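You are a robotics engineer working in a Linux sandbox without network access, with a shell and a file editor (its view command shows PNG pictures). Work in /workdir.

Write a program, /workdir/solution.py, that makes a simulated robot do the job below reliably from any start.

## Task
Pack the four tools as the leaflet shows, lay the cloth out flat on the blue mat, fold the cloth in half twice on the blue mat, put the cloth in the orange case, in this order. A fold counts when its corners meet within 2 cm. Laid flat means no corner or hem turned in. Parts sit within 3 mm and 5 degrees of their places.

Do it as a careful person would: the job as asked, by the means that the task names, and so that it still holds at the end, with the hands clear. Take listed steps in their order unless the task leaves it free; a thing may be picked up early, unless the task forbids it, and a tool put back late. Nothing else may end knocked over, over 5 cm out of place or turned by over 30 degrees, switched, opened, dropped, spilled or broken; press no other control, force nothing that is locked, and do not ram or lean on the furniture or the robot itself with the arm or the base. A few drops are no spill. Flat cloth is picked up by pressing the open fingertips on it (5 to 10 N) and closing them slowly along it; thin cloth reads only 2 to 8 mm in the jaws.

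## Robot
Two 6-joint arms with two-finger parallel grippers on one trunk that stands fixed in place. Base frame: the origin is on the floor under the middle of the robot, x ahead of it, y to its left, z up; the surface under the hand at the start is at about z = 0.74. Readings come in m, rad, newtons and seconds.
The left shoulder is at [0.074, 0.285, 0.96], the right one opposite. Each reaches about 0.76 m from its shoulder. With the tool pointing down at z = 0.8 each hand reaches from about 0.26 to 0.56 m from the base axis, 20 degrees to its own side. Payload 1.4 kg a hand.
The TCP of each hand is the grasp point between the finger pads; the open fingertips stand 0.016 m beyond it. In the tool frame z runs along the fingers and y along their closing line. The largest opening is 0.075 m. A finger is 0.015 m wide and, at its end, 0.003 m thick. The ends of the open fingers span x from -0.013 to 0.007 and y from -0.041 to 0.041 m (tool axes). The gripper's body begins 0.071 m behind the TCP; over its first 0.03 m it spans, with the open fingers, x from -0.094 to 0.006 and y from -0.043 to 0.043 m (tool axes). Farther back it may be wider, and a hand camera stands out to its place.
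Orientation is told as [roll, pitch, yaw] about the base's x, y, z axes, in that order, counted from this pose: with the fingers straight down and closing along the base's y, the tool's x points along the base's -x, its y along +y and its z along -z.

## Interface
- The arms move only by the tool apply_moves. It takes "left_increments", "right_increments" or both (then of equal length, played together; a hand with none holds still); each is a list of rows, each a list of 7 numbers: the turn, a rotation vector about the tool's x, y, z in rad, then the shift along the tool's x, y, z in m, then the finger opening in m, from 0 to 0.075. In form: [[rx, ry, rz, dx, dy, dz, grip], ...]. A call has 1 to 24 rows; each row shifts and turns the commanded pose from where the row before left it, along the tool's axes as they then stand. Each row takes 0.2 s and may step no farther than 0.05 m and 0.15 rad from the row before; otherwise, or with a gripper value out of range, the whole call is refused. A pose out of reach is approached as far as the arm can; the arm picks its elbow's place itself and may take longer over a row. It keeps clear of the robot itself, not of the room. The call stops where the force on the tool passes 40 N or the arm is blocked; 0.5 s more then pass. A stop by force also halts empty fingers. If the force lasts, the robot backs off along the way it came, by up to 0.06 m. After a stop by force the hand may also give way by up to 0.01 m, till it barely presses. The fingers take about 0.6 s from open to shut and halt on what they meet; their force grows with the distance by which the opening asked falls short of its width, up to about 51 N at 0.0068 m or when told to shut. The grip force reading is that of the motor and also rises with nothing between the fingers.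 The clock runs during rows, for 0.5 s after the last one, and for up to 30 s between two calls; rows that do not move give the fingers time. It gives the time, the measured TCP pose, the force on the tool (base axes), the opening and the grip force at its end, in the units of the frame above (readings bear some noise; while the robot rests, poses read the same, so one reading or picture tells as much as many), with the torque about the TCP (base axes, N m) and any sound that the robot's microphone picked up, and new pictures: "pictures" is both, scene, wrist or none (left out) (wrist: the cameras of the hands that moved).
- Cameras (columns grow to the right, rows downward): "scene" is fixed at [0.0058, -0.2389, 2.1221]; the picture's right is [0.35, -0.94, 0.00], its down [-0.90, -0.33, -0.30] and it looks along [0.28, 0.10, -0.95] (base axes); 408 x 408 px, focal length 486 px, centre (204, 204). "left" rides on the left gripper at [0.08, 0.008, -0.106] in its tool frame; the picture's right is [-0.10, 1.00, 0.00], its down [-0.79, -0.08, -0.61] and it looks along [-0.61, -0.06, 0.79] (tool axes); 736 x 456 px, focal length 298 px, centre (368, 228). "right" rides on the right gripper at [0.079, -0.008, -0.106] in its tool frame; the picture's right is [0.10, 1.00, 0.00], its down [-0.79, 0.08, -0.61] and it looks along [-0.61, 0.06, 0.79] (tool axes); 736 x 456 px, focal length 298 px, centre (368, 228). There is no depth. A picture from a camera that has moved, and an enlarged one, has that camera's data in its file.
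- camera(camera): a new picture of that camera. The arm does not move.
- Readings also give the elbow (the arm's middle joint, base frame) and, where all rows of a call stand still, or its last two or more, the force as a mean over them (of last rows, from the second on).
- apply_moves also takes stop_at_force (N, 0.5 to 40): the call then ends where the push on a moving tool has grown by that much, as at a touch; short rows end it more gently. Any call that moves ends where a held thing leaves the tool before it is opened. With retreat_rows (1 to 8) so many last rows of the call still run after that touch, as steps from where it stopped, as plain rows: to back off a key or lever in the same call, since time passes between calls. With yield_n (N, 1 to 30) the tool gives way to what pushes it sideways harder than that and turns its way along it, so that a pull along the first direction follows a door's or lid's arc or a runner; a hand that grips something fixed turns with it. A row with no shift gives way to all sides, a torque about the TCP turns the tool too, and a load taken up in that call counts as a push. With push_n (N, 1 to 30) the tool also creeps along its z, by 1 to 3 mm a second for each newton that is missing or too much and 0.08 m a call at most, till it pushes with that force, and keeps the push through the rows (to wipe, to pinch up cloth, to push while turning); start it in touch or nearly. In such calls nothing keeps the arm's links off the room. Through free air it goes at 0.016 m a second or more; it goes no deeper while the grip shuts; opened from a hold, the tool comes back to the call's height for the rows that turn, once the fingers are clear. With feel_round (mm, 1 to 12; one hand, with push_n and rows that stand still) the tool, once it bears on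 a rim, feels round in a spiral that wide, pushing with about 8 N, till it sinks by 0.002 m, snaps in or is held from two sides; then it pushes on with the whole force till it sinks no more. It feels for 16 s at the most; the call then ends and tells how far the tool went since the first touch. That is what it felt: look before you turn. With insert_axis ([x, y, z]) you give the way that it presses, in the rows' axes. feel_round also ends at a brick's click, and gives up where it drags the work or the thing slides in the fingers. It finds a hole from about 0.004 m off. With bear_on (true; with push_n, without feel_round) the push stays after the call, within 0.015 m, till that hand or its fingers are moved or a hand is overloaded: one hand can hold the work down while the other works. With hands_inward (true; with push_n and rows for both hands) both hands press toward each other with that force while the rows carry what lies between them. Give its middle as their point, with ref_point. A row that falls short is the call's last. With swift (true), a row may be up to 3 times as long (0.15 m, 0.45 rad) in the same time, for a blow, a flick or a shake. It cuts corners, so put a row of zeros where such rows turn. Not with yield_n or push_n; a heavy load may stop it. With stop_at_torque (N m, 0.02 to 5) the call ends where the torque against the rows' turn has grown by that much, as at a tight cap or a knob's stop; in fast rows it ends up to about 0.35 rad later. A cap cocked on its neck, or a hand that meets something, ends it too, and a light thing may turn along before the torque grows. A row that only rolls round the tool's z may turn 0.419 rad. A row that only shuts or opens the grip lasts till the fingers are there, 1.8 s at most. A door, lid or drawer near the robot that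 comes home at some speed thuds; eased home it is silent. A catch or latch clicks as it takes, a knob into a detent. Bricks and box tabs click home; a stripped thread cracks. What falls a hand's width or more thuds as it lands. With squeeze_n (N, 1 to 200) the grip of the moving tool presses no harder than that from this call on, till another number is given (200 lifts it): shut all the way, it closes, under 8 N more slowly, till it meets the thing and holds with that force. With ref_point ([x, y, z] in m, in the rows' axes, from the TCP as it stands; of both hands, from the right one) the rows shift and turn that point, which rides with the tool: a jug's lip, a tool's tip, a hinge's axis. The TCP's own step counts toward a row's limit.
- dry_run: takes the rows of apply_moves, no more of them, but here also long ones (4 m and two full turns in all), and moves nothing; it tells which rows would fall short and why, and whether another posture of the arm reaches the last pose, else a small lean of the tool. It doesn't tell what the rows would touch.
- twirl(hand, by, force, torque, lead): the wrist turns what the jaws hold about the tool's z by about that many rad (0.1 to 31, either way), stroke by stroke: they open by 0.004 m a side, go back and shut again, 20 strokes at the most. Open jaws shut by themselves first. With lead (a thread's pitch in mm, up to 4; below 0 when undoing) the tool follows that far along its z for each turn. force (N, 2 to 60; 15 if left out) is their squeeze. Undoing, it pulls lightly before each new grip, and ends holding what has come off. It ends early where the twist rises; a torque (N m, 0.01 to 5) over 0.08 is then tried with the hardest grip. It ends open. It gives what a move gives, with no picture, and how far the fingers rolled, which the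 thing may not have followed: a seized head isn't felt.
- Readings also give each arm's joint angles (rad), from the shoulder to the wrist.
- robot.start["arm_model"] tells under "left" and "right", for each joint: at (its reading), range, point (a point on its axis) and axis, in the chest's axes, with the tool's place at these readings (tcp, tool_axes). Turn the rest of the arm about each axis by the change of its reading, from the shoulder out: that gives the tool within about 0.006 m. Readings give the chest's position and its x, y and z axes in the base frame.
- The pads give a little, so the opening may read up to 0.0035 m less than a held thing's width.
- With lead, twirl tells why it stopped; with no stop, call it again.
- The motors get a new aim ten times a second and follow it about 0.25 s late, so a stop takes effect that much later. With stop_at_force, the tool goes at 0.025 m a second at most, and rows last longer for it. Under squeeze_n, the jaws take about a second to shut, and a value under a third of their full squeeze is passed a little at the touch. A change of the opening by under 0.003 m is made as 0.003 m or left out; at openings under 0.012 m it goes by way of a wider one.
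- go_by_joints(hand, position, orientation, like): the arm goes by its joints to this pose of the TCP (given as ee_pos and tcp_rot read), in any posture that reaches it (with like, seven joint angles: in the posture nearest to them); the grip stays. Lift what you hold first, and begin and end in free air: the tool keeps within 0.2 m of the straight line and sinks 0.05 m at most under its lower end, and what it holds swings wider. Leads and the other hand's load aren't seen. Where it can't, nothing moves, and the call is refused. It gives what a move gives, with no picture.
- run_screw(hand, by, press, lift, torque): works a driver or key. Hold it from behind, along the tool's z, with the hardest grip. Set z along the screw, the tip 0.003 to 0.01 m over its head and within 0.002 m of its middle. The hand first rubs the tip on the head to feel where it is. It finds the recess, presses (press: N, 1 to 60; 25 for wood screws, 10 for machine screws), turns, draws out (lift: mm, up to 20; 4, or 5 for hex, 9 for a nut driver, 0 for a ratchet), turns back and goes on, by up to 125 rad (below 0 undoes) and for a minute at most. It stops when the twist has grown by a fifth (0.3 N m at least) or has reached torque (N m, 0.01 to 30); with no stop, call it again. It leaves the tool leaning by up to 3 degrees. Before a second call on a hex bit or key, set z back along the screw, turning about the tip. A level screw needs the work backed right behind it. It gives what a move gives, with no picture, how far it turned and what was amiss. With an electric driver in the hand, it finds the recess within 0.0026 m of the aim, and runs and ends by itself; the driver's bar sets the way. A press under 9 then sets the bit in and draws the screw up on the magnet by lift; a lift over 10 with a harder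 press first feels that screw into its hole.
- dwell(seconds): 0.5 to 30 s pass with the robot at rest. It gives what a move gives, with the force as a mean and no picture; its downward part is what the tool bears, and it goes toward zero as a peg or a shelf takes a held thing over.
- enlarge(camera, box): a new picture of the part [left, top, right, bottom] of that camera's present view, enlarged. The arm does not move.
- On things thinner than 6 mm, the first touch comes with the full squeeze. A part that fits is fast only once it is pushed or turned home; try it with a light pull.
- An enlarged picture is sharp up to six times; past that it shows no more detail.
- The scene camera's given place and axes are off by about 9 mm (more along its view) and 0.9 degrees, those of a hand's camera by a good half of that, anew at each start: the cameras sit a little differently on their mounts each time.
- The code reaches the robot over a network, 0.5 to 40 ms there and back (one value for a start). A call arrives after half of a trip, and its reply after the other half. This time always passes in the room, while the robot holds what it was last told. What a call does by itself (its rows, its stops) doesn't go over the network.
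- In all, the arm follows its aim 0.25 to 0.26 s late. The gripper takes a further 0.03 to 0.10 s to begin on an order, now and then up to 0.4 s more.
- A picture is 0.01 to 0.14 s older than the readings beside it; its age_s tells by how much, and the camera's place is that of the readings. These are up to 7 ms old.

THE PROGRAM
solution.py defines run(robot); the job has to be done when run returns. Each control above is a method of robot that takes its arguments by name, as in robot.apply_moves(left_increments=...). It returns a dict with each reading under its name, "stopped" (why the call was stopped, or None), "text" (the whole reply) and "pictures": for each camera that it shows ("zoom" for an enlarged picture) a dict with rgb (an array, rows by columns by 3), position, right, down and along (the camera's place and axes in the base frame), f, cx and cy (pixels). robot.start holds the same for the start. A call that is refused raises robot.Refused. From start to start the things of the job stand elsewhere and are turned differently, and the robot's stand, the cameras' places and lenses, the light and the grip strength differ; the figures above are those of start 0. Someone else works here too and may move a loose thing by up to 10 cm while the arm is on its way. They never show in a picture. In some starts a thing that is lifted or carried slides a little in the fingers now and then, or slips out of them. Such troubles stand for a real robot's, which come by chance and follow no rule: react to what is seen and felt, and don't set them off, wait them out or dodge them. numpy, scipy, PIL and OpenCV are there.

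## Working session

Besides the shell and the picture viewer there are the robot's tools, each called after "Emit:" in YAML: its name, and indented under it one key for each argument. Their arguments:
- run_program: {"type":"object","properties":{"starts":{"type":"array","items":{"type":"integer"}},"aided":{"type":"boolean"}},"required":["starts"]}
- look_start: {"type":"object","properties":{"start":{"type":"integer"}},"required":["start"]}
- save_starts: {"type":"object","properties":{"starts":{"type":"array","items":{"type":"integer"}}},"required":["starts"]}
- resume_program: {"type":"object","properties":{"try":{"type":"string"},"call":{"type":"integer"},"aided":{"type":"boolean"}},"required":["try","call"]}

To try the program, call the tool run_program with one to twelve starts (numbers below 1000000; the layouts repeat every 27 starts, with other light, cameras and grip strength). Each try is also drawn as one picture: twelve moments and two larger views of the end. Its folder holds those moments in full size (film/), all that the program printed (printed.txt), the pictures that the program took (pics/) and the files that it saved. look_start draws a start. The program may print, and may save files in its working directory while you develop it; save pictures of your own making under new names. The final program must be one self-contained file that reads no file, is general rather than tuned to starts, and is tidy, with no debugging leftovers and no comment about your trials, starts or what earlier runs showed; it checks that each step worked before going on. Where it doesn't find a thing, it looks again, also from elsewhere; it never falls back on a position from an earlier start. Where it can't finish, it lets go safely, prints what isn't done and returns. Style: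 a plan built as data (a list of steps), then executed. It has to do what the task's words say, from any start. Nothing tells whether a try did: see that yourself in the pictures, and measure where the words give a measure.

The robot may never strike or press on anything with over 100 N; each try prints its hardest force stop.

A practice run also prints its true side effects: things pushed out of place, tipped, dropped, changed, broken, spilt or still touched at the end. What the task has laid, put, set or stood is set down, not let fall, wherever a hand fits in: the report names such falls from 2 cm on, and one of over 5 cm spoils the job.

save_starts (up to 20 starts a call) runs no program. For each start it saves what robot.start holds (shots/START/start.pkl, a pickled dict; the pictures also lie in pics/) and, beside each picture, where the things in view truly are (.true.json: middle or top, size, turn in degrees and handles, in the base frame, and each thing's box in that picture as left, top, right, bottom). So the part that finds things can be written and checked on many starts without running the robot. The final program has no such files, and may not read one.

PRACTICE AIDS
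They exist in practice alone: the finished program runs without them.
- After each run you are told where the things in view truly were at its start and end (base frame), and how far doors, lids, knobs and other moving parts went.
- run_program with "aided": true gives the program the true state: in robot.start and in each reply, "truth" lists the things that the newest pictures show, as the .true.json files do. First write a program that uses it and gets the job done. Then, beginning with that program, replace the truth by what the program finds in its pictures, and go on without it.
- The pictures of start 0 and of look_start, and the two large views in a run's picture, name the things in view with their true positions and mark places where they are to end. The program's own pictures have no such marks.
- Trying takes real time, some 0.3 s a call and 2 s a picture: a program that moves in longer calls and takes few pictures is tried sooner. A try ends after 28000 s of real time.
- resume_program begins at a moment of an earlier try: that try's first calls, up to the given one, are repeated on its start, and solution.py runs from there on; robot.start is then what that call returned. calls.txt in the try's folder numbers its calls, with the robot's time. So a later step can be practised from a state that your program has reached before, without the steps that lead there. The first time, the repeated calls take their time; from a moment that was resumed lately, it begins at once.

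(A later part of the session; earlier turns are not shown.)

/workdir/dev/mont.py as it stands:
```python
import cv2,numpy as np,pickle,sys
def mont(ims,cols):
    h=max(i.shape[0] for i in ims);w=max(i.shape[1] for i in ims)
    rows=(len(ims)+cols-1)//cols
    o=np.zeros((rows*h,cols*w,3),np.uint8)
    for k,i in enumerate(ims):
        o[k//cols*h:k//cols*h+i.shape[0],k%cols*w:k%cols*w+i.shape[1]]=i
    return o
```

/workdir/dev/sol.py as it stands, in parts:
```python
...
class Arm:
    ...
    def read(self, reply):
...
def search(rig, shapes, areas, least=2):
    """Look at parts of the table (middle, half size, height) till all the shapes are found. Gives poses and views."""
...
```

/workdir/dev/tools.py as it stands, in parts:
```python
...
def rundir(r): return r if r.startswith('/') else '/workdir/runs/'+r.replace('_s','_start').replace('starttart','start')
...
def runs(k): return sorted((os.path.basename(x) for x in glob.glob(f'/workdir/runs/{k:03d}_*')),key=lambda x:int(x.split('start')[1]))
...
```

Emit:
run_program:
  starts: [200,201,202,203,204,205,206,207,208,209,210,211]
  aided: true

```text
start 200: the program ran to its end; ended at 779 s after 267 calls; force stops 0; side effects: none; picture: runs/049_start200/film.png
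truly, at the start (base frame, m): screen spray middle [0.571, -0.298, 0.793], turned -78.0 degrees; module puller middle [0.687, -0.242, 0.772], turned -71.0 degrees; dusting brush middle [0.488, -0.422, 0.785], turned 62.0 degrees; pocket torch middle [0.608, -0.353, 0.782], turned -149.0 degrees; cloth middle [0.45, 0.436, 0.76], its own corners [[0.341, 0.499, 0.745], [0.382, 0.421, 0.741], [0.483, 0.364, 0.741], [0.459, 0.511, 0.741]], 25% lying open; blue mat top [0.41, 0.11, 0.742], turned -90.0 degrees; orange case top [0.338, -0.225, 0.744], turned -90.0 degrees; service case middle [0.375, -0.225, 0.758], turned -90.0 degrees; brush holder middle [0.57, -0.195, 0.749], turned -90.0 degrees
truly, at the end (base frame, m): screen spray middle [0.498, -0.12, 0.793], turned 127.0 degrees; module puller middle [0.687, -0.242, 0.772], turned -71.0 degrees; dusting brush middle [0.488, -0.422, 0.785], turned 62.0 degrees; pocket torch middle [0.608, -0.353, 0.782], turned -149.0 degrees; cloth middle [0.45, 0.436, 0.76], its own corners [[0.341, 0.499, 0.745], [0.382, 0.421, 0.741], [0.483, 0.364, 0.741], [0.459, 0.511, 0.741]], 25% lying open; blue mat top [0.41, 0.11, 0.742], turned -90.0 degrees; orange case top [0.338, -0.225, 0.744], turned -90.0 degrees; service case middle [0.375, -0.225, 0.758], turned -90.0 degrees; brush holder middle [0.57, -0.195, 0.749], turned -90.0 degrees; scrap tray middle [0.43, 0.695, 0.755], turned -90.0 degrees
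T not to be seen: screen spray
T not to be seen: screen spray
T there is no room to grip the screen spray
T there is no room to grip the screen spray
T there is no room to grip the screen spray
Could not pack the screen spray: the screen spray could not be packed.
T there is no room to grip the screen spray
T there is no room to grip the screen spray
T there is no room to grip the screen spray
T there is no room to grip the screen spray
T there is no room to grip the screen spray
T there is no room to grip the screen spray
Could not pack the screen spray: the screen spray could not be packed.
Not done: pack the screen spray; pack the module puller; pack the dusting brush; pack the pocket torch; lay the cloth out flat; fold the cloth once; fold the cloth again; put the cloth in the case; check the cloth in the case; check the tools in the case.

start 201: the program ran to its end; ended at 940 s after 597 calls; force stops 0; side effects: none; picture: runs/049_start201/film.png
truly, at the start (base frame, m): screen spray middle [0.61, -0.463, 0.793], turned -37.0 degrees; module puller middle [0.695, -0.345, 0.772], turned 145.0 degrees; dusting brush middle [0.587, -0.3, 0.785], turned -177.0 degrees; pocket torch middle [0.545, -0.362, 0.782], turned 134.0 degrees; cloth middle [0.421, 0.413, 0.76], its own corners [[0.311, 0.414, 0.741], [0.374, 0.382, 0.741], [0.491, 0.346, 0.742], [0.475, 0.528, 0.743]], 23% lying open; blue mat top [0.36, 0.06, 0.742], turned -90.0 degrees; orange case top [0.288, -0.275, 0.744], turned -90.0 degrees; service case middle [0.325, -0.275, 0.758], turned -90.0 degrees; brush holder middle [0.52, -0.245, 0.749], turned -90.0 degrees
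truly, at the end (base frame, m): screen spray middle [0.428, -0.196, 0.797], turned -72.0 degrees; module puller middle [0.428, -0.255, 0.776], turned -90.0 degrees; dusting brush middle [0.428, -0.308, 0.789], turned -180.0 degrees; pocket torch middle [0.429, -0.354, 0.786], turned 60.0 degrees; cloth middle [0.425, 0.032, 0.754], its own corners [[0.443, 0.139, 0.743], [0.264, 0.014, 0.764], [0.323, -0.013, 0.746], [0.486, -0.06, 0.743]], 38% lying open; blue mat top [0.36, 0.06, 0.742], turned -90.0 degrees; orange case top [0.288, -0.275, 0.744], turned -90.0 degrees; case leaflet middle [0.702, 0.046, 0.873], turned -83.0 degrees; brush holder middle [0.52, -0.245, 0.749], turned -90.0 degrees; service case middle [0.325, -0.275, 0.758], turned -90.0 degrees
Could not fold the cloth again: the fold is not neat.
EXC _Time('time') [89, 2551, 2286, 2568]

start 202: the program ran to its end; ended at 878 s after 540 calls; force stops 0; side effects: none; picture: runs/049_start202/film.png
truly, at the start (base frame, m): screen spray middle [0.717, -0.465, 0.793], turned -5.0 degrees; module puller middle [0.717, -0.384, 0.772], turned -145.0 degrees; dusting brush middle [0.627, -0.166, 0.786], turned 14.0 degrees; pocket torch middle [0.471, -0.486, 0.782], turned 123.0 degrees; cloth middle [0.379, 0.335, 0.762], its own corners [[0.296, 0.416, 0.745], [0.313, 0.333, 0.741], [0.425, 0.234, 0.741], [0.428, 0.415, 0.741]], 24% lying open; blue mat top [0.41, 0.01, 0.742], turned -90.0 degrees; orange case top [0.338, -0.325, 0.744], turned -90.0 degrees; service case middle [0.375, -0.325, 0.758], turned -90.0 degrees; brush holder middle [0.57, -0.295, 0.749], turned -90.0 degrees
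truly, at the end (base frame, m): screen spray middle [0.479, -0.247, 0.797], turned -42.0 degrees; module puller middle [0.479, -0.306, 0.776], turned 90.0 degrees; dusting brush middle [0.478, -0.358, 0.789], turned 0.0 degrees; pocket torch middle [0.478, -0.404, 0.786], turned 78.0 degrees; cloth middle [0.366, 0.03, 0.754], its own corners [[0.311, 0.071, 0.747], [0.272, 0.06, 0.744], [0.255, 0.058, 0.747], [0.267, 0.055, 0.743]], 24% lying open; blue mat top [0.41, 0.01, 0.742], turned -90.0 degrees; orange case top [0.338, -0.325, 0.744], turned -90.0 degrees; service case middle [0.375, -0.325, 0.758], turned -90.0 degrees; brush holder middle [0.57, -0.295, 0.749], turned -90.0 degrees
Could not fold the cloth again: the fold is not neat.
EXC _Time('time') [89, 2551, 2286, 2568]

start 203: the program ran to its end; ended at 474 s after 307 calls; force stops 0; side effects: none; picture: runs/049_start203/film.png
truly, at the start (base frame, m): screen spray middle [0.587, -0.232, 0.793], turned 82.0 degrees; module puller middle [0.61, -0.447, 0.772], turned 7.0 degrees; dusting brush middle [0.395, -0.527, 0.785], turned 177.0 degrees; pocket torch middle [0.523, -0.391, 0.782], turned 93.0 degrees; cloth middle [0.394, 0.335, 0.762], its own corners [[0.285, 0.354, 0.751], [0.349, 0.307, 0.741], [0.45, 0.243, 0.742], [0.394, 0.404, 0.741]], 20% lying open; blue mat top [0.36, 0.01, 0.742], turned -90.0 degrees; orange case top [0.288, -0.325, 0.744], turned -90.0 degrees; service case middle [0.325, -0.325, 0.758], turned -90.0 degrees; brush holder middle [0.52, -0.295, 0.749], turned -90.0 degrees
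truly, at the end (base frame, m): screen spray middle [0.429, -0.247, 0.797], turned 70.0 degrees; module puller middle [0.428, -0.305, 0.776], turned -89.0 degrees; dusting brush middle [0.395, -0.527, 0.785], turned 177.0 degrees; pocket torch middle [0.523, -0.391, 0.782], turned 93.0 degrees; cloth middle [0.394, 0.335, 0.762], its own corners [[0.285, 0.354, 0.751], [0.349, 0.307, 0.741], [0.45, 0.243, 0.742], [0.394, 0.404, 0.741]], 20% lying open; blue mat top [0.36, 0.01, 0.742], turned -90.0 degrees; orange case top [0.288, -0.325, 0.744], turned -90.0 degrees; service case middle [0.325, -0.325, 0.758], turned -90.0 degrees; brush holder middle [0.52, -0.295, 0.749], turned -90.0 degrees; scrap tray middle [0.38, 0.595, 0.755], turned -90.0 degrees
T the dusting brush has been moved
T the dusting brush has been moved
T the dusting brush has been moved
T the dusting brush has been moved
T the dusting brush has been moved
T the dusting brush has been moved
Could not pack the dusting brush: the dusting brush could not be packed.
T the dusting brush has been moved
T the dusting brush has been moved
T the dusting brush has been moved
T the dusting brush has been moved
T the dusting brush has been moved
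T the dusting brush has been moved
Could not pack the dusting brush: the dusting brush could not be packed.
Not done: pack the dusting brush; pack the pocket torch; lay the cloth out flat; fold the cloth once; fold the cloth again; put the cloth in the case; check the cloth in the case; check the tools in the case.

start 204: the program ran to its end; ended at 857 s after 585 calls; force stops 0; side effects: none; picture: runs/049_start204/film.png
truly, at the start (base frame, m): screen spray middle [0.414, -0.522, 0.793], turned 106.0 degrees; module puller middle [0.717, -0.384, 0.772], turned 157.0 degrees; dusting brush middle [0.506, -0.399, 0.785], turned -156.0 degrees; pocket torch middle [0.511, -0.227, 0.782], turned -91.0 degrees; cloth middle [0.39, 0.369, 0.76], its own corners [[0.28, 0.369, 0.748], [0.345, 0.346, 0.741], [0.482, 0.304, 0.741], [0.431, 0.493, 0.741]], 24% lying open; blue mat top [0.36, 0.01, 0.742], turned -90.0 degrees; orange case top [0.288, -0.325, 0.744], turned -90.0 degrees; service case middle [0.325, -0.325, 0.758], turned -90.0 degrees; brush holder middle [0.52, -0.295, 0.749], turned -90.0 degrees; case leaflet middle [0.697, -0.016, 0.873], turned -93.0 degrees
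truly, at the end (base frame, m): screen spray middle [0.429, -0.248, 0.797], turned 162.0 degrees; module puller middle [0.427, -0.306, 0.776], turned 90.0 degrees; dusting brush middle [0.429, -0.359, 0.789], turned -179.0 degrees; pocket torch middle [0.428, -0.404, 0.786], turned -175.0 degrees; cloth middle [0.371, 0.0, 0.743], its own corners [[0.503, -0.178, 0.743], [0.211, -0.118, 0.743], [0.242, 0.166, 0.754], [0.546, 0.132, 0.743]], 98% lying open; blue mat top [0.36, 0.01, 0.742], turned -90.0 degrees; orange case top [0.288, -0.325, 0.744], turned -90.0 degrees; service case middle [0.325, -0.325, 0.758], turned -90.0 degrees; brush holder middle [0.52, -0.295, 0.749], turned -90.0 degrees
T the screen spray does not go into its pocket
T the screen spray does not go into its pocket
Could not fold the cloth again: the lower layer could not be pinched.
EXC _Time('time') [89, 2551, 2286, 2568]

start 205: the program ran to its end; ended at 714 s after 466 calls; force stops 0; side effects: none; picture: runs/049_start205/film.png
truly, at the start (base frame, m): screen spray middle [0.737, -0.293, 0.793], turned 53.0 degrees; module puller middle [0.635, -0.436, 0.772], turned -113.0 degrees; dusting brush middle [0.446, -0.508, 0.785], turned 60.0 degrees; pocket torch middle [0.631, -0.22, 0.782], turned 152.0 degrees; cloth middle [0.391, 0.344, 0.758], its own corners [[0.288, 0.414, 0.746], [0.319, 0.346, 0.742], [0.405, 0.233, 0.744], [0.478, 0.361, 0.78]], 26% lying open; blue mat top [0.41, 0.01, 0.742], turned -90.0 degrees; orange case top [0.338, -0.325, 0.744], turned -90.0 degrees; service case middle [0.375, -0.325, 0.758], turned -90.0 degrees
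truly, at the end (base frame, m): screen spray middle [0.479, -0.247, 0.797], turned -24.0 degrees; module puller middle [0.479, -0.305, 0.776], turned -90.0 degrees; dusting brush middle [0.479, -0.359, 0.789], turned 179.0 degrees; pocket torch middle [0.478, -0.405, 0.786], turned -136.0 degrees; cloth middle [0.339, -0.338, 0.749], its own corners [[0.279, -0.267, 0.745], [0.288, -0.276, 0.747], [0.262, -0.257, 0.746], [0.271, -0.262, 0.758]], 27% lying open; blue mat top [0.41, 0.01, 0.742], turned -90.0 degrees; orange case top [0.338, -0.325, 0.744], turned -90.0 degrees; service case middle [0.375, -0.325, 0.758], turned -90.0 degrees; brush holder middle [0.57, -0.295, 0.749], turned -90.0 degrees; scrap tray middle [0.43, 0.595, 0.755], turned -90.0 degrees; case leaflet middle [0.766, -0.038, 0.873], turned -91.0 degrees
All done.

start 206: the program ran to its end; ended at 865 s after 543 calls; force stops 0; side effects: none; picture: runs/049_start206/film.png
truly, at the start (base frame, m): screen spray middle [0.67, -0.183, 0.793], turned -32.0 degrees; module puller middle [0.637, -0.461, 0.772], turned 11.0 degrees; dusting brush middle [0.514, -0.168, 0.785], turned -16.0 degrees; pocket torch middle [0.54, -0.485, 0.782], turned 21.0 degrees; cloth middle [0.296, 0.383, 0.759], its own corners [[0.181, 0.414, 0.745], [0.226, 0.362, 0.742], [0.376, 0.317, 0.741], [0.405, 0.48, 0.741]], 27% lying open; blue mat top [0.36, 0.06, 0.742], turned -90.0 degrees; orange case top [0.288, -0.275, 0.744], turned -90.0 degrees; service case middle [0.325, -0.275, 0.758], turned -90.0 degrees; brush holder middle [0.52, -0.245, 0.749], turned -90.0 degrees; case leaflet middle [0.716, 0.13, 0.873], turned -88.0 degrees
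truly, at the end (base frame, m): screen spray middle [0.429, -0.198, 0.797], turned -107.0 degrees; module puller middle [0.429, -0.254, 0.776], turned 90.0 degrees; dusting brush middle [0.429, -0.309, 0.789], turned 0.0 degrees; pocket torch middle [0.428, -0.354, 0.786], turned 50.0 degrees; cloth middle [0.369, 0.051, 0.745], its own corners [[0.227, -0.101, 0.749], [0.501, -0.086, 0.762], [0.522, 0.208, 0.746], [0.222, 0.202, 0.743]], 91% lying open; blue mat top [0.36, 0.06, 0.742], turned -90.0 degrees; service case middle [0.325, -0.275, 0.758], turned -90.0 degrees; brush holder middle [0.52, -0.245, 0.749], turned -90.0 degrees
T the module puller has been moved
EXC _Time('time') [89, 2551, 2286, 2568]

start 207: the program ran to its end; ended at 864 s after 535 calls; force stops 0; side effects: none; picture: runs/049_start207/film.png
truly, at the start (base frame, m): screen spray middle [0.688, -0.243, 0.793], turned 141.0 degrees; module puller middle [0.719, -0.446, 0.772], turned 101.0 degrees; dusting brush middle [0.484, -0.441, 0.785], turned -129.0 degrees; pocket torch middle [0.754, -0.255, 0.782], turned 16.0 degrees; cloth middle [0.519, 0.438, 0.756], its own corners [[0.39, 0.469, 0.741], [0.453, 0.433, 0.741], [0.59, 0.386, 0.741], [0.639, 0.541, 0.741]], 34% lying open; blue mat top [0.46, 0.06, 0.742], turned -90.0 degrees; orange case top [0.388, -0.275, 0.744], turned -90.0 degrees; service case middle [0.425, -0.275, 0.758], turned -90.0 degrees; brush holder middle [0.62, -0.245, 0.749], turned -90.0 degrees
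truly, at the end (base frame, m): screen spray middle [0.528, -0.196, 0.797], turned 101.0 degrees; module puller middle [0.528, -0.255, 0.776], turned 91.0 degrees; dusting brush middle [0.529, -0.308, 0.789], turned 0.0 degrees; pocket torch middle [0.529, -0.355, 0.786], turned -112.0 degrees; cloth middle [0.507, 0.049, 0.745], its own corners [[0.335, 0.181, 0.743], [0.639, 0.188, 0.743], [0.648, -0.067, 0.743], [0.379, -0.12, 0.743]], 87% lying open; blue mat top [0.46, 0.06, 0.742], turned -90.0 degrees; orange case top [0.388, -0.275, 0.744], turned -90.0 degrees; case leaflet middle [0.799, 0.032, 0.873], turned -90.0 degrees; brush holder middle [0.62, -0.245, 0.749], turned -90.0 degrees; service case middle [0.425, -0.275, 0.758], turned -90.0 degrees
EXC _Time('time') [89, 2551, 2286, 2568]

start 208: the program ran to its end; ended at 870 s after 546 calls; force stops 0; side effects: none; picture: runs/049_start208/film.png
truly, at the start (base frame, m): screen spray middle [0.516, -0.313, 0.793], turned 119.0 degrees; module puller middle [0.67, -0.451, 0.772], turned 154.0 degrees; dusting brush middle [0.628, -0.616, 0.785], turned -130.0 degrees; pocket torch middle [0.621, -0.359, 0.782], turned -44.0 degrees; cloth middle [0.374, 0.294, 0.762], its own corners [[0.271, 0.285, 0.75], [0.329, 0.274, 0.741], [0.466, 0.254, 0.741], [0.373, 0.389, 0.741]], 21% lying open; blue mat top [0.36, -0.09, 0.742], turned -90.0 degrees; orange case top [0.288, -0.425, 0.744], turned -90.0 degrees; service case middle [0.325, -0.425, 0.758], turned -90.0 degrees; brush holder middle [0.52, -0.395, 0.749], turned -90.0 degrees
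truly, at the end (base frame, m): screen spray middle [0.429, -0.347, 0.797], turned 44.0 degrees; module puller middle [0.428, -0.405, 0.776], turned -89.0 degrees; dusting brush middle [0.427, -0.459, 0.789], turned 0.0 degrees; pocket torch middle [0.428, -0.505, 0.786], turned -14.0 degrees; cloth middle [0.375, -0.073, 0.746], its own corners [[0.222, -0.227, 0.743], [0.525, -0.193, 0.757], [0.514, 0.072, 0.743], [0.232, 0.079, 0.745]], 85% lying open; blue mat top [0.36, -0.09, 0.742], turned -90.0 degrees; orange case top [0.288, -0.425, 0.744], turned -90.0 degrees; service case middle [0.325, -0.425, 0.758], turned -90.0 degrees; brush holder middle [0.52, -0.395, 0.749], turned -90.0 degrees; case leaflet middle [0.707, -0.083, 0.873], turned -90.0 degrees
Could not fold the cloth again: the fold is not neat.
EXC _Time('time') [89, 2551, 2286, 2568]

start 209: the program ran to its end; ended at 1610 s after 330 calls; force stops 0; side effects: none; picture: runs/049_start209/film.png
truly, at the start (base frame, m): screen spray middle [0.657, -0.333, 0.793], turned -173.0 degrees; module puller middle [0.599, -0.42, 0.772], turned -114.0 degrees; dusting brush middle [0.632, -0.269, 0.785], turned -93.0 degrees; pocket torch middle [0.568, -0.361, 0.782], turned 0.0 degrees; cloth middle [0.434, 0.371, 0.762], its own corners [[0.336, 0.414, 0.744], [0.384, 0.359, 0.741], [0.448, 0.252, 0.741], [0.462, 0.471, 0.741]], 21% lying open; blue mat top [0.41, 0.01, 0.742], turned -90.0 degrees; orange case top [0.338, -0.325, 0.744], turned -90.0 degrees; service case middle [0.375, -0.325, 0.758], turned -90.0 degrees
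truly, at the end (base frame, m): screen spray middle [0.477, -0.247, 0.797], turned -68.0 degrees; module puller middle [0.654, -0.356, 0.754], turned -8.0 degrees; dusting brush middle [0.632, -0.269, 0.785], turned -93.0 degrees; pocket torch middle [0.532, -0.323, 0.752], turned -173.0 degrees; cloth middle [0.434, 0.371, 0.762], its own corners [[0.336, 0.414, 0.744], [0.384, 0.359, 0.741], [0.448, 0.252, 0.741], [0.462, 0.471, 0.741]], 21% lying open; blue mat top [0.41, 0.01, 0.742], turned -90.0 degrees; brush holder middle [0.57, -0.295, 0.749], turned -90.0 degrees; service case middle [0.375, -0.325, 0.758], turned -90.0 degrees; case leaflet middle [0.765, -0.061, 0.873], turned -89.0 degrees; scrap tray middle [0.43, 0.595, 0.755], turned -90.0 degrees; hood knob middle [0.425, 0.83, 0.836], turned -90.0 degrees; sending box hood middle [0.425, 0.83, 0.787], turned -90.0 degrees
T the module puller slipped out of the fingers
T the module puller slipped out of the fingers
T not to be seen: module puller, pocket torch
T not to be seen: module puller, pocket torch
T not to be seen: module puller, pocket torch
T not to be seen: module puller, pocket torch
T not to be seen: module puller, pocket torch
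Could not pack the module puller: the module puller could not be packed.
T the module puller has been moved
T not to be seen: pocket torch
T not to be seen: module puller, pocket torch
T not to be seen: pocket torch
T not to be seen: pocket torch
T not to be seen: module puller, pocket torch
Could not pack the module puller: the module puller could not be packed.
Not done: pack the module puller; pack the dusting brush; pack the pocket torch; lay the cloth out flat; fold the cloth once; fold the cloth again; put the cloth in the case; check the cloth in the case; check the tools in the case.

start 210: the program ran to its end; ended at 586 s after 385 calls; force stops 0; side effects: none; picture: runs/049_start210/film.png
truly, at the start (base frame, m): screen spray middle [0.677, -0.191, 0.793], turned -82.0 degrees; module puller middle [0.771, -0.362, 0.772], turned -9.0 degrees; dusting brush middle [0.511, -0.464, 0.785], turned 25.0 degrees; pocket torch middle [0.724, -0.267, 0.782], turned -36.0 degrees; cloth middle [0.405, 0.409, 0.759], its own corners [[0.278, 0.442, 0.745], [0.349, 0.39, 0.741], [0.469, 0.353, 0.741], [0.425, 0.484, 0.752]], 26% lying open; blue mat top [0.46, 0.06, 0.742], turned -90.0 degrees; orange case top [0.388, -0.275, 0.744], turned -90.0 degrees; service case middle [0.425, -0.275, 0.758], turned -90.0 degrees; brush holder middle [0.62, -0.245, 0.749], turned -90.0 degrees
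truly, at the end (base frame, m): screen spray middle [0.528, -0.197, 0.797], turned -140.0 degrees; module puller middle [0.528, -0.256, 0.776], turned -90.0 degrees; dusting brush middle [0.528, -0.308, 0.789], turned 0.0 degrees; pocket torch middle [0.529, -0.356, 0.786], turned -38.0 degrees; cloth middle [0.389, -0.282, 0.747], its own corners [[0.324, -0.201, 0.747], [0.319, -0.208, 0.745], [0.313, -0.204, 0.746], [0.323, -0.2, 0.745]], 26% lying open; blue mat top [0.46, 0.06, 0.742], turned -90.0 degrees; orange case top [0.388, -0.275, 0.744], turned -90.0 degrees; service case middle [0.425, -0.275, 0.758], turned -90.0 degrees; brush holder middle [0.62, -0.245, 0.749], turned -90.0 degrees; scrap tray middle [0.48, 0.645, 0.755], turned -90.0 degrees
All done.

start 211: the program ran to its end; ended at 855 s after 523 calls; force stops 0; side effects: none; picture: runs/049_start211/film.png
truly, at the start (base frame, m): screen spray middle [0.535, -0.602, 0.793], turned 158.0 degrees; module puller middle [0.628, -0.546, 0.772], turned -159.0 degrees; dusting brush middle [0.564, -0.457, 0.785], turned 24.0 degrees; pocket torch middle [0.606, -0.399, 0.782], turned 109.0 degrees; cloth middle [0.333, 0.251, 0.763], its own corners [[0.256, 0.331, 0.742], [0.29, 0.271, 0.74], [0.358, 0.16, 0.742], [0.368, 0.308, 0.741]], 18% lying open; blue mat top [0.36, -0.09, 0.742], turned -90.0 degrees; orange case top [0.288, -0.425, 0.744], turned -90.0 degrees; service case middle [0.325, -0.425, 0.758], turned -90.0 degrees; brush holder middle [0.52, -0.395, 0.749], turned -90.0 degrees; case leaflet middle [0.689, -0.145, 0.873], turned -97.0 degrees
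truly, at the end (base frame, m): screen spray middle [0.429, -0.347, 0.797], turned 119.0 degrees; module puller middle [0.429, -0.405, 0.776], turned -90.0 degrees; dusting brush middle [0.429, -0.458, 0.789], turned 1.0 degrees; pocket torch middle [0.428, -0.504, 0.786], turned 109.0 degrees; cloth middle [0.351, -0.064, 0.744], its own corners [[0.207, 0.101, 0.75], [0.515, 0.079, 0.743], [0.496, -0.233, 0.743], [0.184, -0.205, 0.743]], 98% lying open; blue mat top [0.36, -0.09, 0.742], turned -90.0 degrees; orange case top [0.288, -0.425, 0.744], turned -90.0 degrees; service case middle [0.325, -0.425, 0.758], turned -90.0 degrees; brush holder middle [0.52, -0.395, 0.749], turned -90.0 degrees
T the pocket torch slipped out of the fingers
T the pocket torch slipped out of the fingers
Could not fold the cloth again: the fold is not neat.
EXC _Time('time') [89, 2551, 2286, 2568]
```

```bash
cd /workdir/dev && cp -r src src_049 && cat tools.py | cut -c1-220 && cat q9.py | cut -c1-250 && ls ../runs/049_start200 | head -20
```

```text
import glob,pickle,json,os,re,sys
from sol import *
from mont import mont
np.set_printoptions(precision=3,suppress=True,linewidth=160)
def rundir(r): return r if r.startswith('/') else '/workdir/runs/'+r.replace('_s','_start').replace('starttart','start')
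def picfile(run,n):
    ns=viewnums(run);f=sorted(glob.glob(f'{rundir(run)}/pics/*.png'),key=lambda x:int(os.path.basename(x).split('_')[0]));return f[len(f)-len(ns)+ns.index(n)]
def viewnums(run): return sorted(int(x[-8:-4]) for x in glob.glob(f'{rundir(run)}/v????.pkl'))
def raw(run,n): return cv2.imread(picfile(run,n))
def getview(run,n):
    d=pickle.load(open(f'{rundir(run)}/v{n:04d}.pkl','rb'));f=picfile(run,n);j=json.load(open(f[:-4]+'.json'));j['rgb']=cv2.imread(f)[:,:,::-1]
    v=View(j,d['gain']);v.p,v.R=d['p'],d['R'];v.d=d;v.n=n
    return v
def show(ims,cols,name='m1',scale=1):
    o=mont([np.clip(i,0,255).astype(np.uint8) for i in ims],cols)
    if scale!=1: o=cv2.resize(o,None,fx=scale,fy=scale,interpolation=cv2.INTER_AREA if scale<1 else cv2.INTER_CUBIC)
    cv2.imwrite(f'/workdir/dev/{name}.png',o)
def ortho(v,x0,x1,y0,y1,z,res):
    X,Y=np.meshgrid(np.arange(x1,x0,-res),np.arange(y1,y0,-res),indexing='ij')
    return v.sample(v.rgb,v.pixels(at(np.dstack([X,Y]),z)))[...,::-1].copy()
def fit(im,w=736,h=456):
    s=min(w/im.shape[1],h/im.shape[0]);im=cv2.resize(im,None,fx=s,fy=s,interpolation=cv2.INTER_AREA if s<1 else cv2.INTER_CUBIC)
    return cv2.copyMakeBorder(im,0,max(0,h-im.shape[0]),0,max(0,w-im.shape[1]),0)[:h,:w]
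def checkpoints(run): return sorted(int(x[-8:-4]) for x in glob.glob(f'{rundir(run)}/state????.pkl'))
def topview(run,n,c=None,half=0.26,res=0.0013,z=0.745):
    v=getview(run,n);t=v.d['truth'].get('cloth');c=v.d['mat'] if c is None else c
    im=np.ascontiguousarray(ortho(v,c[0]-half,c[0]+half,c[1]-half,c[1]+half,z,res))
    if t:
        for k,p in enumerate(t['own_corners']): u=(int((c[1]+half-p[1])/res),int((c[0]+half-p[0])/res));cv2.circle(im,u,2,(0,0,255),-1);cv2.putText(im,str(k),u,0,0.5,(0,0,255),1)
    cv2.putText(im,f'{run[-7:]} {n}',(2,14),0,0.5,(255,255,255),1);return im
def log(run,pat='.',skip='register|travel|viewp|settle',w=190):
    for l in open(rundir(run)+'/dbg.txt').read().splitlines():
        if re.search(pat,l) and not re.search(skip,l):
            l=re.sub(r'\[(\d+) \d+s \d+r\]',r'\1',l).replace(', ',' ').replace("'",'').replace('stopped in row','').replace('; the commanded pose is now the measured one','');l=re.sub(r' +',' ',l);l=re.sub(r'(?<!\d)0\.',
DBG.dump=lambda *a:None
DBG.log=lambda *a:None
def fullview(run,n):
    v=getview(run,n);d=v.d;h=d['hand'];sol=[]
    for k,((p,R),o) in d['poses'].items():
        sol+=[s@R.T+p for s in finger_solids(o)+HAND_BODY+HAND_CAMERA*(k!=h)]
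    v.blocked=grown(v.shadow(sol+[PLATFORM]),v.f/45);return v
def drawsheet(run,S,n,c=None,half=0.26,res=0.0019,corners=True):
    c=S.middle if c is None else c;im=topview(run,n,c,half,res)
    px=lambda p:np.round(np.c_[(c[1]+half-np.atleast_2d(p)[:,1])/res,(c[0]+half-np.atleast_2d(p)[:,0])/res]).astype(np.int32)
    cv2.polylines(im,[px(S.rim)],True,(0,0,0),1)
    for u in px(S.hidden) if len(S.hidden) else []: cv2.circle(im,tuple(u),1,(255,0,255))
    for k in S.corners() if corners else []:
        u=px(k.point)[0];good=k.flaw<1;cv2.circle(im,tuple(u),4,(0,255,0) if good else (255,255,255),1)
        if k.flaw<2: cv2.putText(im,f'{k.flaw:.1f}',tuple(u+[4,12]),0,0.4,(255,255,255),1)
        if good:
            for s in k.stretches: cv2.line(im,tuple(u),tuple(px(s[-1])[0]),(0,255,0),1)
    return im
def sheets(run): return sorted(int(x[-8:-4]) for x in glob.glob(f'{rundir(run)}/sheet????.pkl'))
def sheetpic(run,n,half=0.26,res=0.0019,k=-1):
    d=pickle.load(open(f'{rundir(run)}/sheet{n:04d}.pkl','rb'));V=[fullview(run,i) for i in d['views']]
    return drawsheet(run,Sheet(V),d['views'][k],half=half,res=res)
def finalsheets(run):
    S=sheets(run);C=checkpoints(run);return [S[0] if len(S)<2 or S[1]-S[0]>6 else S[1]]+[max(s for s in S if s<c) for c in C]
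def seqpics(run,n=8,half=0.26,res=0.0024):
    ims=[]
    for s in finalsheets(run)[:n]:
        try: ims.append(sheetpic(run,s,half,res))
        except Exception as e: print(run,s,e)
    return ims+[ims[0]*0]*(n-len(ims))
def brief(run):
    o=[]
    for l in open(rundir(run)+'/dbg.txt'):
        if not l.startswith('['): continue
        n=l[1:].split()[0];l=l.split('] ',1)[-1].strip()
        if l.startswith('PINCH'): o.append('P'+''.join(m[0]+('+' if float(m[1])>0.0006 else '-') for m in re.findall(r"'(l|r)\w+': \(([\d.]+)",l)))
        elif l.startswith('hem'): o.append(l[4:])
        elif l.startswith('span'): o.append(l[:9])
        elif l.startswith('TROUB'): o.append(l[8:].split('[')[0])
        elif l.startswith('checkp'): o.append(f'|{n}|')
        elif l.startswith('!!'): o.append('!'+('slip' if 'left the tool' in l else 'arm' if 'other arm' in l else 'far' if 'out of reach' in l else l[3:60]))
    print(run[-7:],' '.join(o))
def brief(run):
    o=[]
    for l in open(rundir(run)+'/dbg.txt'):
        if not l.startswith('['): continue
        n=l[1:].split()[0];l=l.split('] ',1)[-1].strip()
        if l.startswith('PINCH'): o.append('P'+''.join(m[0]+('+' if float(m[1])>0.0006 else '-') for m in re.findall(r"'(l|r)\w+': \(([\d.]+)",l)))
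        elif l.startswith('edge ['): o.append('E'+('+' if l.endswith(' 1.0') else '-'))
        elif l.startswith('apex'): o.append('apex'+l.split()[1][1:])
        elif l.startswith('cloth rel'): o.append('r'+l.split()[-2][1:])
        elif l.startswith('cloth stro'): o.append('s'+l.split()[-2][1:])
        elif l.startswith('TROUB'): o.append(l[8:].split('[')[0].replace('the ',''))
        elif l.startswith('checkp'): o.append(f'|{n}|')
        elif l.startswith('FLAT'): o.append('FLAT')
        elif l.startswith('!!'): o.append('!'+('slip' if 'left the tool' in l else 'arm' if 'other arm' in l else 'far' if 'out of reach' in l else l[3:60]))
    print(run[-7:],' '.join(o))
def runs(k): return sorted((os.path.basename(x) for x in glob.glob(f'/workdir/runs/{k:03d}_*')),key=lambda x:int(x.split('start')[1]))
def seg(r,a,b,w=200,skip='register|viewp|settle|travel'):
    print('---',r)
    for l in open(rundir(r)+'/dbg.txt').read().splitlines():
        m=re.match(r'\[(\d+) \d+s \d+r\] (.*)',l)
        if m and a<=int(m[1])<=b and not re.match(skip,m[2]):
            print(m[1],re.sub(r'(?<!\d)0\.','.',re.sub(' +',' ',m[2].replace(', ',' ').replace("'",'')))[:w])

def around(r,k=6,after=1,maxn=2,first=0,pat='TROUBLE',skip='register|viewp|travel'):
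    L=[l for l in open(rundir(r)+'/dbg.txt').read().splitlines() if l.startswith('[') and not re.search(skip,l)]
    I=[i for i,l in enumerate(L) if re.search(pat,l)][first:first+maxn];print('---',r);last=-1
    for i in I:
        for j in range(max(i-k,last+1),min(i+after,len(L))): print(re.sub(r'(?<!\d)0\.','.',re.sub(' +',' ',re.sub(r'\[(\d+) \d+s \d+r\]',r'\1',L[j]).replace(', ',' ').replace("'",'')))[:170]);last=j

def merged(V,c=None,half=0.22,res=0.0012,label='',z=0.745,rim=None):
    c=V[-1].d['mat'] if c is None else c
    X,Y=np.meshgrid(np.arange(c[0]+half,c[0]-half,-res),np.arange(c[1]+half,c[1]-half,-res),indexing='ij');G=at(np.dstack([X,Y]),z);im=np.zeros(X.shape+(3,));best=np.zeros(X.shape)
    for v in V:
        u=v.pixels(G);w=v.free(u)/norm(G-v.p);m=w>best;im[m]=v.sample(v.rgb,u)[m][:,::-1];best=np.maximum(best,w)
    im=np.ascontiguousarray(np.clip(im*200/max(np.percentile(im[...,2],90),60),0,255).astype(np.uint8));t=V[-1].d['truth'].get('cloth')
    px=lambda p:(int((c[1]+half-p[1])/res),int((c[0]+half-p[0])/res))
    for k,p in enumerate(t['own_corners'] if t else []): cv2.circle(im,px(p),3,(0,0,255),-1)
    if rim is not None: cv2.polylines(im,[np.array([px(p) for p in rim],np.int32)],True,(0,0,0),1)
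    cv2.putText(im,label+(' %.2f'%t['lies_open'] if t else ''),(2,14),0,0.5,(255,255,255),1);return im
def sheetviews(run,c):
    s=[x for x in sheets(run) if x<=c][-1];return [fullview(run,i) for i in pickle.load(open(f'{rundir(run)}/sheet{s:04d}.pkl','rb'))['views']]
def statepic(run,c,**k): return merged(sheetviews(run,c),label=f'{run[9:]}@{c}',**k)

def crop(v,P,half=0.05,size=200,label=''):
    u=v.pixels(P);h=half*v.f/norm(v.p-P);im=cv2.getRectSubPix(v.rgb,(int(2*h),int(2*h)),tuple(map(float,u)))[...,::-1]
    im=cv2.resize(im*200/np.percentile(im[...,2],90),(size,size),interpolation=cv2.INTER_CUBIC);im=np.ascontiguousarray(np.clip(im,0,255).astype(np.uint8))
    cv2.putText(im,label,(2,14),0,0.5,(255,255,255));return im
def seeing(V,P,r=0.025):
    return [v for v in sorted(V,key=lambda v:norm(v.p-P)) if v.free(v.pixels(P+box((-r,r),(-r,r),(0,)))).all()]
from tools import *
def cornersof(l): return np.array(eval(re.search(r'\[\[.*\]\]',l)[0]),float)
def gaps(C,n):
    D=norm(C[:,None]-C)
    return D.max() if n==2 else min(max(D[0,1],D[2,3]),max(D[0,3],D[1,2]))
def brief(run):
    o=[]
    for l in open(rundir(run)+'/dbg.txt'):
        if not l.startswith('['): continue
        n=l[1:].split()[0];real=l.split(']')[0].split()[-1];l=l.split('] ',1)[-1].strip()
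        if l.startswith('PINCH'): o.append(''.join(m[0]+('+' if float(m[1])>0.0006 else '-') for m in re.findall(r"'(l|r)\w+': \(([\d.]+)",l)))
        elif l.startswith('edge ['): o.append('E'+('+' if l.endswith(' 1.0') else '-')+'d'*('True' in l))
        elif l.startswith('apex'): o.append('apex'+l.split()[1][1:])
        elif l.startswith('cloth rel'): o.append('r'+l.split()[-2][1:])
        elif l.startswith('slide'): x,y=[float(v) for v in re.findall(r'-?\d+\.?\d*',l)[:2]];o.append(('x%+d'%(x*1000) if abs(x)>abs(y) else 'y%+d'%(y*1000))+'!'*('False' in l))
        elif l.startswith('cloth stro'): o[-1]+='>'+l.split()[-2][2:]
        elif l.startswith('TROUB'): o.append('T:'+l[8:].split('[')[0].replace('the ',''))
        elif l.startswith('checkp'): o.append(f'|{n}|')
        elif l.startswith('FLAT'): o.append('FLAT')
        elif l.startswith('beneath'): o.append('b'+l.split()[1])
        elif l.startswith('cloth once'): o.append('ONCE%d'%gaps(cornersof(l),1))
        elif l.startswith('cloth twice'): o.append('TWICE%d'%gaps(cornersof(l),2))
        elif l.startswith('cloth stowed'): o.append('STOW%d'%gaps(cornersof(l),2))
        elif l.startswith('!!'): o.append('!'+('slip' if 'left the tool' in l else 'arm' if 'other arm' in l else 'body' if "robot's body" in l else 'far' if 'out of reach' in l else l[3:60]))
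    print(run[-3:],' '.join(o),real)
if __name__=='__main__':
    for r in runs(int(sys.argv[1])): brief(r)
calls.txt
d0047_pray.jpg
d0052_pray.jpg
d0057_pray.jpg
d0059_pray.jpg
d0069_pray.jpg
d0074_pray.jpg
d0098_pray.jpg
d0122_pray.jpg
d0146_pray.jpg
d0164_pray.jpg
d0182_pray.jpg
d0200_pray.jpg
d0218_pray.jpg
d0236_pray.jpg
d0254_pray.jpg
dbg.txt
film
film.png
pics
```

```bash
cd /workdir/dev && python q9.py 49 | cut -c1-1100; python - <<'E'
from tools import *
for r in runs(49):
    L=open(rundir(r)+'/dbg.txt').read().splitlines()
    def t(p):
        for l in L:
            if re.search(p,l): return l.split(']')[0][1:]
    print(r[-3:],'anchor',t('anchor'),'| grip',t(r'\] grip '),'| cloth',t('checkpoint'),'| flat',t('FLAT'),'| once',t('cloth once'),'| twice',t('cloth twice'),'| end',[l for l in L if l.startswith('[')][-1].split(']')[0][1:])
E
```

```text
200 T:not to be seen: screen spray  T:not to be seen: screen spray  T:there is no room to grip screen spray  T:there is no room to grip screen spray  T:there is no room to grip screen spray  T:Trouble('screen spray could not be packed')  T:there is no room to grip screen spray  T:there is no room to grip screen spray  T:there is no room to grip screen spray  T:there is no room to grip screen spray  T:there is no room to grip screen spray  T:there is no room to grip screen spray  T:Trouble('screen spray could not be packed')  1539r
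201 |203| l+ r+ r.32 apex.258 r+ r.64 |251| E- l+r+ r.79 |270| x+43>85 |281| x-55>85 |292| x-30>83 |303| E+ r+l+ r.88 |322| x-55>97 |333| x+41>97 |344| x-30>98 |355| x+31>98 |366| E+ r+l+ r.9 |385| x-53>97 |396| x+38>98 |407| x-32>98 |418| FLAT r+l+ r.51 ONCE31 |437| b0.04 TWICE31 |475| T:Trouble('fold is not neat')  |482| l+ r+ !slip T:cloth slipped out of fingers  |515| l+ r+ r.16 apex.142 r+ r.21 |560| l+ r+ r.27 apex.191 r+ r.38 3512r
202 |162| l+ r+ r.39 apex.336 r+ r.65 |210| E- l+r+ r.67 |230| E+ r+l+ r.62 |249| E-d !slip l-r+ l+ r.29 |279| l+ r+ r.37 apex.247 r+ r.29 |327| E- l+r+ r.42 |346| E+ !slip r-l+ r+ r.77 |373| E- l+r+ r.89 |393| x+55>94 |404| x+50>92 |415| x-55>95 |426| x-44>94 |437| E- l+r+ r.93 |456| x+55>93 |467| x+48>94 |478| x-55>95 |489| FLAT r+l+ r.51 ONCE19 |510| b0.0 TWICE57 |540| T:Trouble('fold is not neat')  3377r
203 T:dusting brush has been moved  T:dusting brush has been moved  T:dusting brush has been moved  T:dusting brush has been moved  T:dusting brush has been moved  T:dusting brush has been moved  T:Trouble('dusting brush could not be packed')  T:dusting brush has been moved  T:dusting brush has been moved  T:dusting brush has been moved  T:dusting brush has been moved  T:dusting brush has been moved  T:dusting brush has been moved  T:Trouble('dusting brush could not be packed')  890r
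204 T:screen spray does not go into its pocket  T:screen spray does not go into its pocket  |262| l+ r+ r.45 apex.376 !slip r- r+ r.78 |318| E- l+r+ r.9 |339| x-48>9 |350| x+52>95 |361| x-31>94 |372| x+40>98 |383| E+ r+l- l+ r.91 |409| x-55>95 |420| x+36>99 |431| x-25>0 |442| x+13>99 |453| FLAT r+l+ r.51 ONCE14 |474| b1.0 T:Trouble('lower layer could not be pinched')  |508| E+ r+l+ r.53 |530| E- !slip l-r+ l+ r.96 |559| x-36>98 |570| x+21>97 |581| x-12>98 2452r
205 |135| l+ r+ r.33 apex.187 r+ r.31 |182| E- l+r+ r.38 |202| E+ r+l+ r.8 |221| x-55>86 |232| y-55>91 |243| x-28>95 |254| x+55>96 |265| E- l+r+ r.84 |284| x+55>96 |295| x+46>98 |306| x-55>96 |317| x-40>94 |328| E+ r+l+ r.9 |347| x-55>96 |358| x-28>97 |369| x+55>97 |380| FLAT r+l+ r.51 ONCE35 |401| b0.11 TWICE31 |439| STOW32 2365r
206 T:module puller has been moved  !STOP stopped in row 13 (right hand): the arm was blocked; |208| l+ r+ r.3 apex.238 r+ r.27 |256| E- l+r+ r.35 |275| E+ r+l+ r.3 |295| E-d l+r+ r.49 |316| E+ r+l+ r.83 |337| E- l+r+ r.89 |356| x+46>94 |367| x-52>95 |378| x+55>97 |389| x-55>99 |400| E- !body l+r+ r.92 |422| x+39>98 |433| x-55>95 |444| x+51>99 |455| x-46>98 |466| E- l+r+ r.84 |487| x+27>88 |498| x-55>91 |509| x+47>96 |520| x-54>96 |531| E- l+r+ r.91 2892r
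207 |187| l+ r+ r.27 apex.231 r+ r.5 |234| E- !slip l+r- r+ r.75 |261| E- !slip l-r+ l+ r.88 |289| x+55>87 |300| x+43>89 |311| x-55>88 |322| x-55>89 |333| E+ !slip r-l+ r+ r.9 |362| x+55>87 |373| x+43>89 |384| x-55>95 |395| x-55>95 |406| E- l+r- r- r+ r.85 |435| x+55>93 |446| x+48>95 |457| y+55>96 |469| x-55>98 |480| E+ !slip r+l- l+ r.85 |509| x-25>89 |520| x+55>89 |531| x+55>87 2762r
208 |184| l+ r+ r.42 apex.262 r- r+ r.35 |237| E- l+r+ r.44 |259| E+ !arm r-l- r+l+ r.7 |288| E- l+r+ r.89 |310| x+30>93 |321| x-52>93 |332| x+45>94 |343| x-37>95 |354| E- l+r+ r.88 |375| x+30>93 |386| x-55>93 |397| x+48>97 |408| FLAT r+l+ r.51 ONCE14 |428| b0.28 TWICE35 |467| T:Trouble('fold is not neat')  |474| l+ r+ r.42 apex.331 r+ r.67 |521| E- l+r+ r.81 |542| y-55>85 3096r
209 !slip T:module puller slipped out of fingers  T:module puller slipped out of fingers  T:not to be seen: module puller, pocket torch  T:not to be seen: module puller, pocket torch  T:not to be seen: module puller, pocket torch  T:not to be seen: module puller, pocket torch  T:not to be seen: module puller, pocket torch  T:Trouble('module puller could not be packed')  T:module puller has been moved  T:not to be seen: pocket torch  T:not to be seen: module puller, pocket torch  T:not to be seen: pocket torch  T:not to be seen: pocket torch  T:not to be seen: module puller, pocket torch  T:Trouble('module puller could not be packed')  3113r
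210 |175| l+ r+ r.39 apex.272 r+ r.82 |221| x+55>83 |232| x+50>81 |243| x-55>88 |254| x-55>91 |265| E- l+r+ r.93 |284| x+55>96 |295| FLAT r+l+ r.52 ONCE9 |316| b0.38 TWICE19 |358| STOW11 1919r
211 !slip T:pocket torch slipped out of fingers  T:pocket torch slipped out of fingers  |183| l+ r+ r.28 apex.201 r+ r.31 |231| E- l+r+ r.35 |250| E+d r+l+ r.5 |272| E- l+r+ r.79 |293| x+25>84 |304| y-55>87 |315| x-55>89 |326| x+48>92 |337| E+ r+l- l+ r.89 |363| x-55>99 |374| FLAT r+l+ r.51 ONCE9 |396| b0.13 TWICE21 |428| T:Trouble('fold is not neat')  |435| l+ r- r+ r.63 apex.244 r+ r.57 |486| E- l+r+ r.92 |508| x+23>96 |519| x-50>98 3037r
200 anchor 28 35s 53r | grip 45 61s 125r | cloth None | flat None | once None | twice None | end 267 778s 1539r
201 anchor 28 36s 55r | grip 45 59s 125r | cloth 203 251s 491r | flat 418 608s 1988r | once 436 638s 2075r | twice 474 691s 2314r | end 597 940s 3512r
202 anchor 28 36s 61r | grip 45 58s 118r | cloth 162 200s 365r | flat 489 798s 3026r | once 509 832s 3147r | twice 539 877s 3375r | end 540 878s 3377r
203 anchor 28 35s 61r | grip 45 57s 121r | cloth None | flat None | once None | twice None | end 307 474s 890r
204 anchor 28 36s 56r | grip 45 60s 127r | cloth 262 308s 605r | flat 453 636s 1815r | once 473 673s 1911r | twice None | end 585 857s 2452r
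205 anchor 28 35s 54r | grip 45 62s 131r | cloth 135 171s 307r | flat 380 575s 1922r | once 400 607s 2007r | twice 438 662s 2197r | end 466 714s 2365r
206 anchor 28 36s 57r | grip 45 56s 112r | cloth 208 280s 529r | flat None | once None | twice None | end 543 865s 2892r
207 anchor 28 36s 60r | grip 51 88s 200r | cloth 187 246s 477r | flat None | once None | twice None | end 535 864s 2762r
208 anchor 28 35s 60r | grip 45 58s 119r | cloth 184 234s 468r | flat 408 627s 2121r | once 427 659s 2214r | twice 466 714s 2490r | end 546 870s 3096r
209 anchor 28 36s 58r | grip 45 58s 133r | cloth None | flat None | once None | twice None | end 330 1610s 3113r
210 anchor 28 36s 53r | grip 51 87s 192r | cloth 175 233s 451r | flat 295 441s 1416r | once 315 478s 1544r | twice 357 538s 1792r | end 385 586s 1919r
211 anchor 28 36s 60r | grip 45 58s 122r | cloth 183 230s 443r | flat 374 590s 2049r | once 395 628s 2143r | twice 427 677s 2356r | end 523 855s 3037r
```

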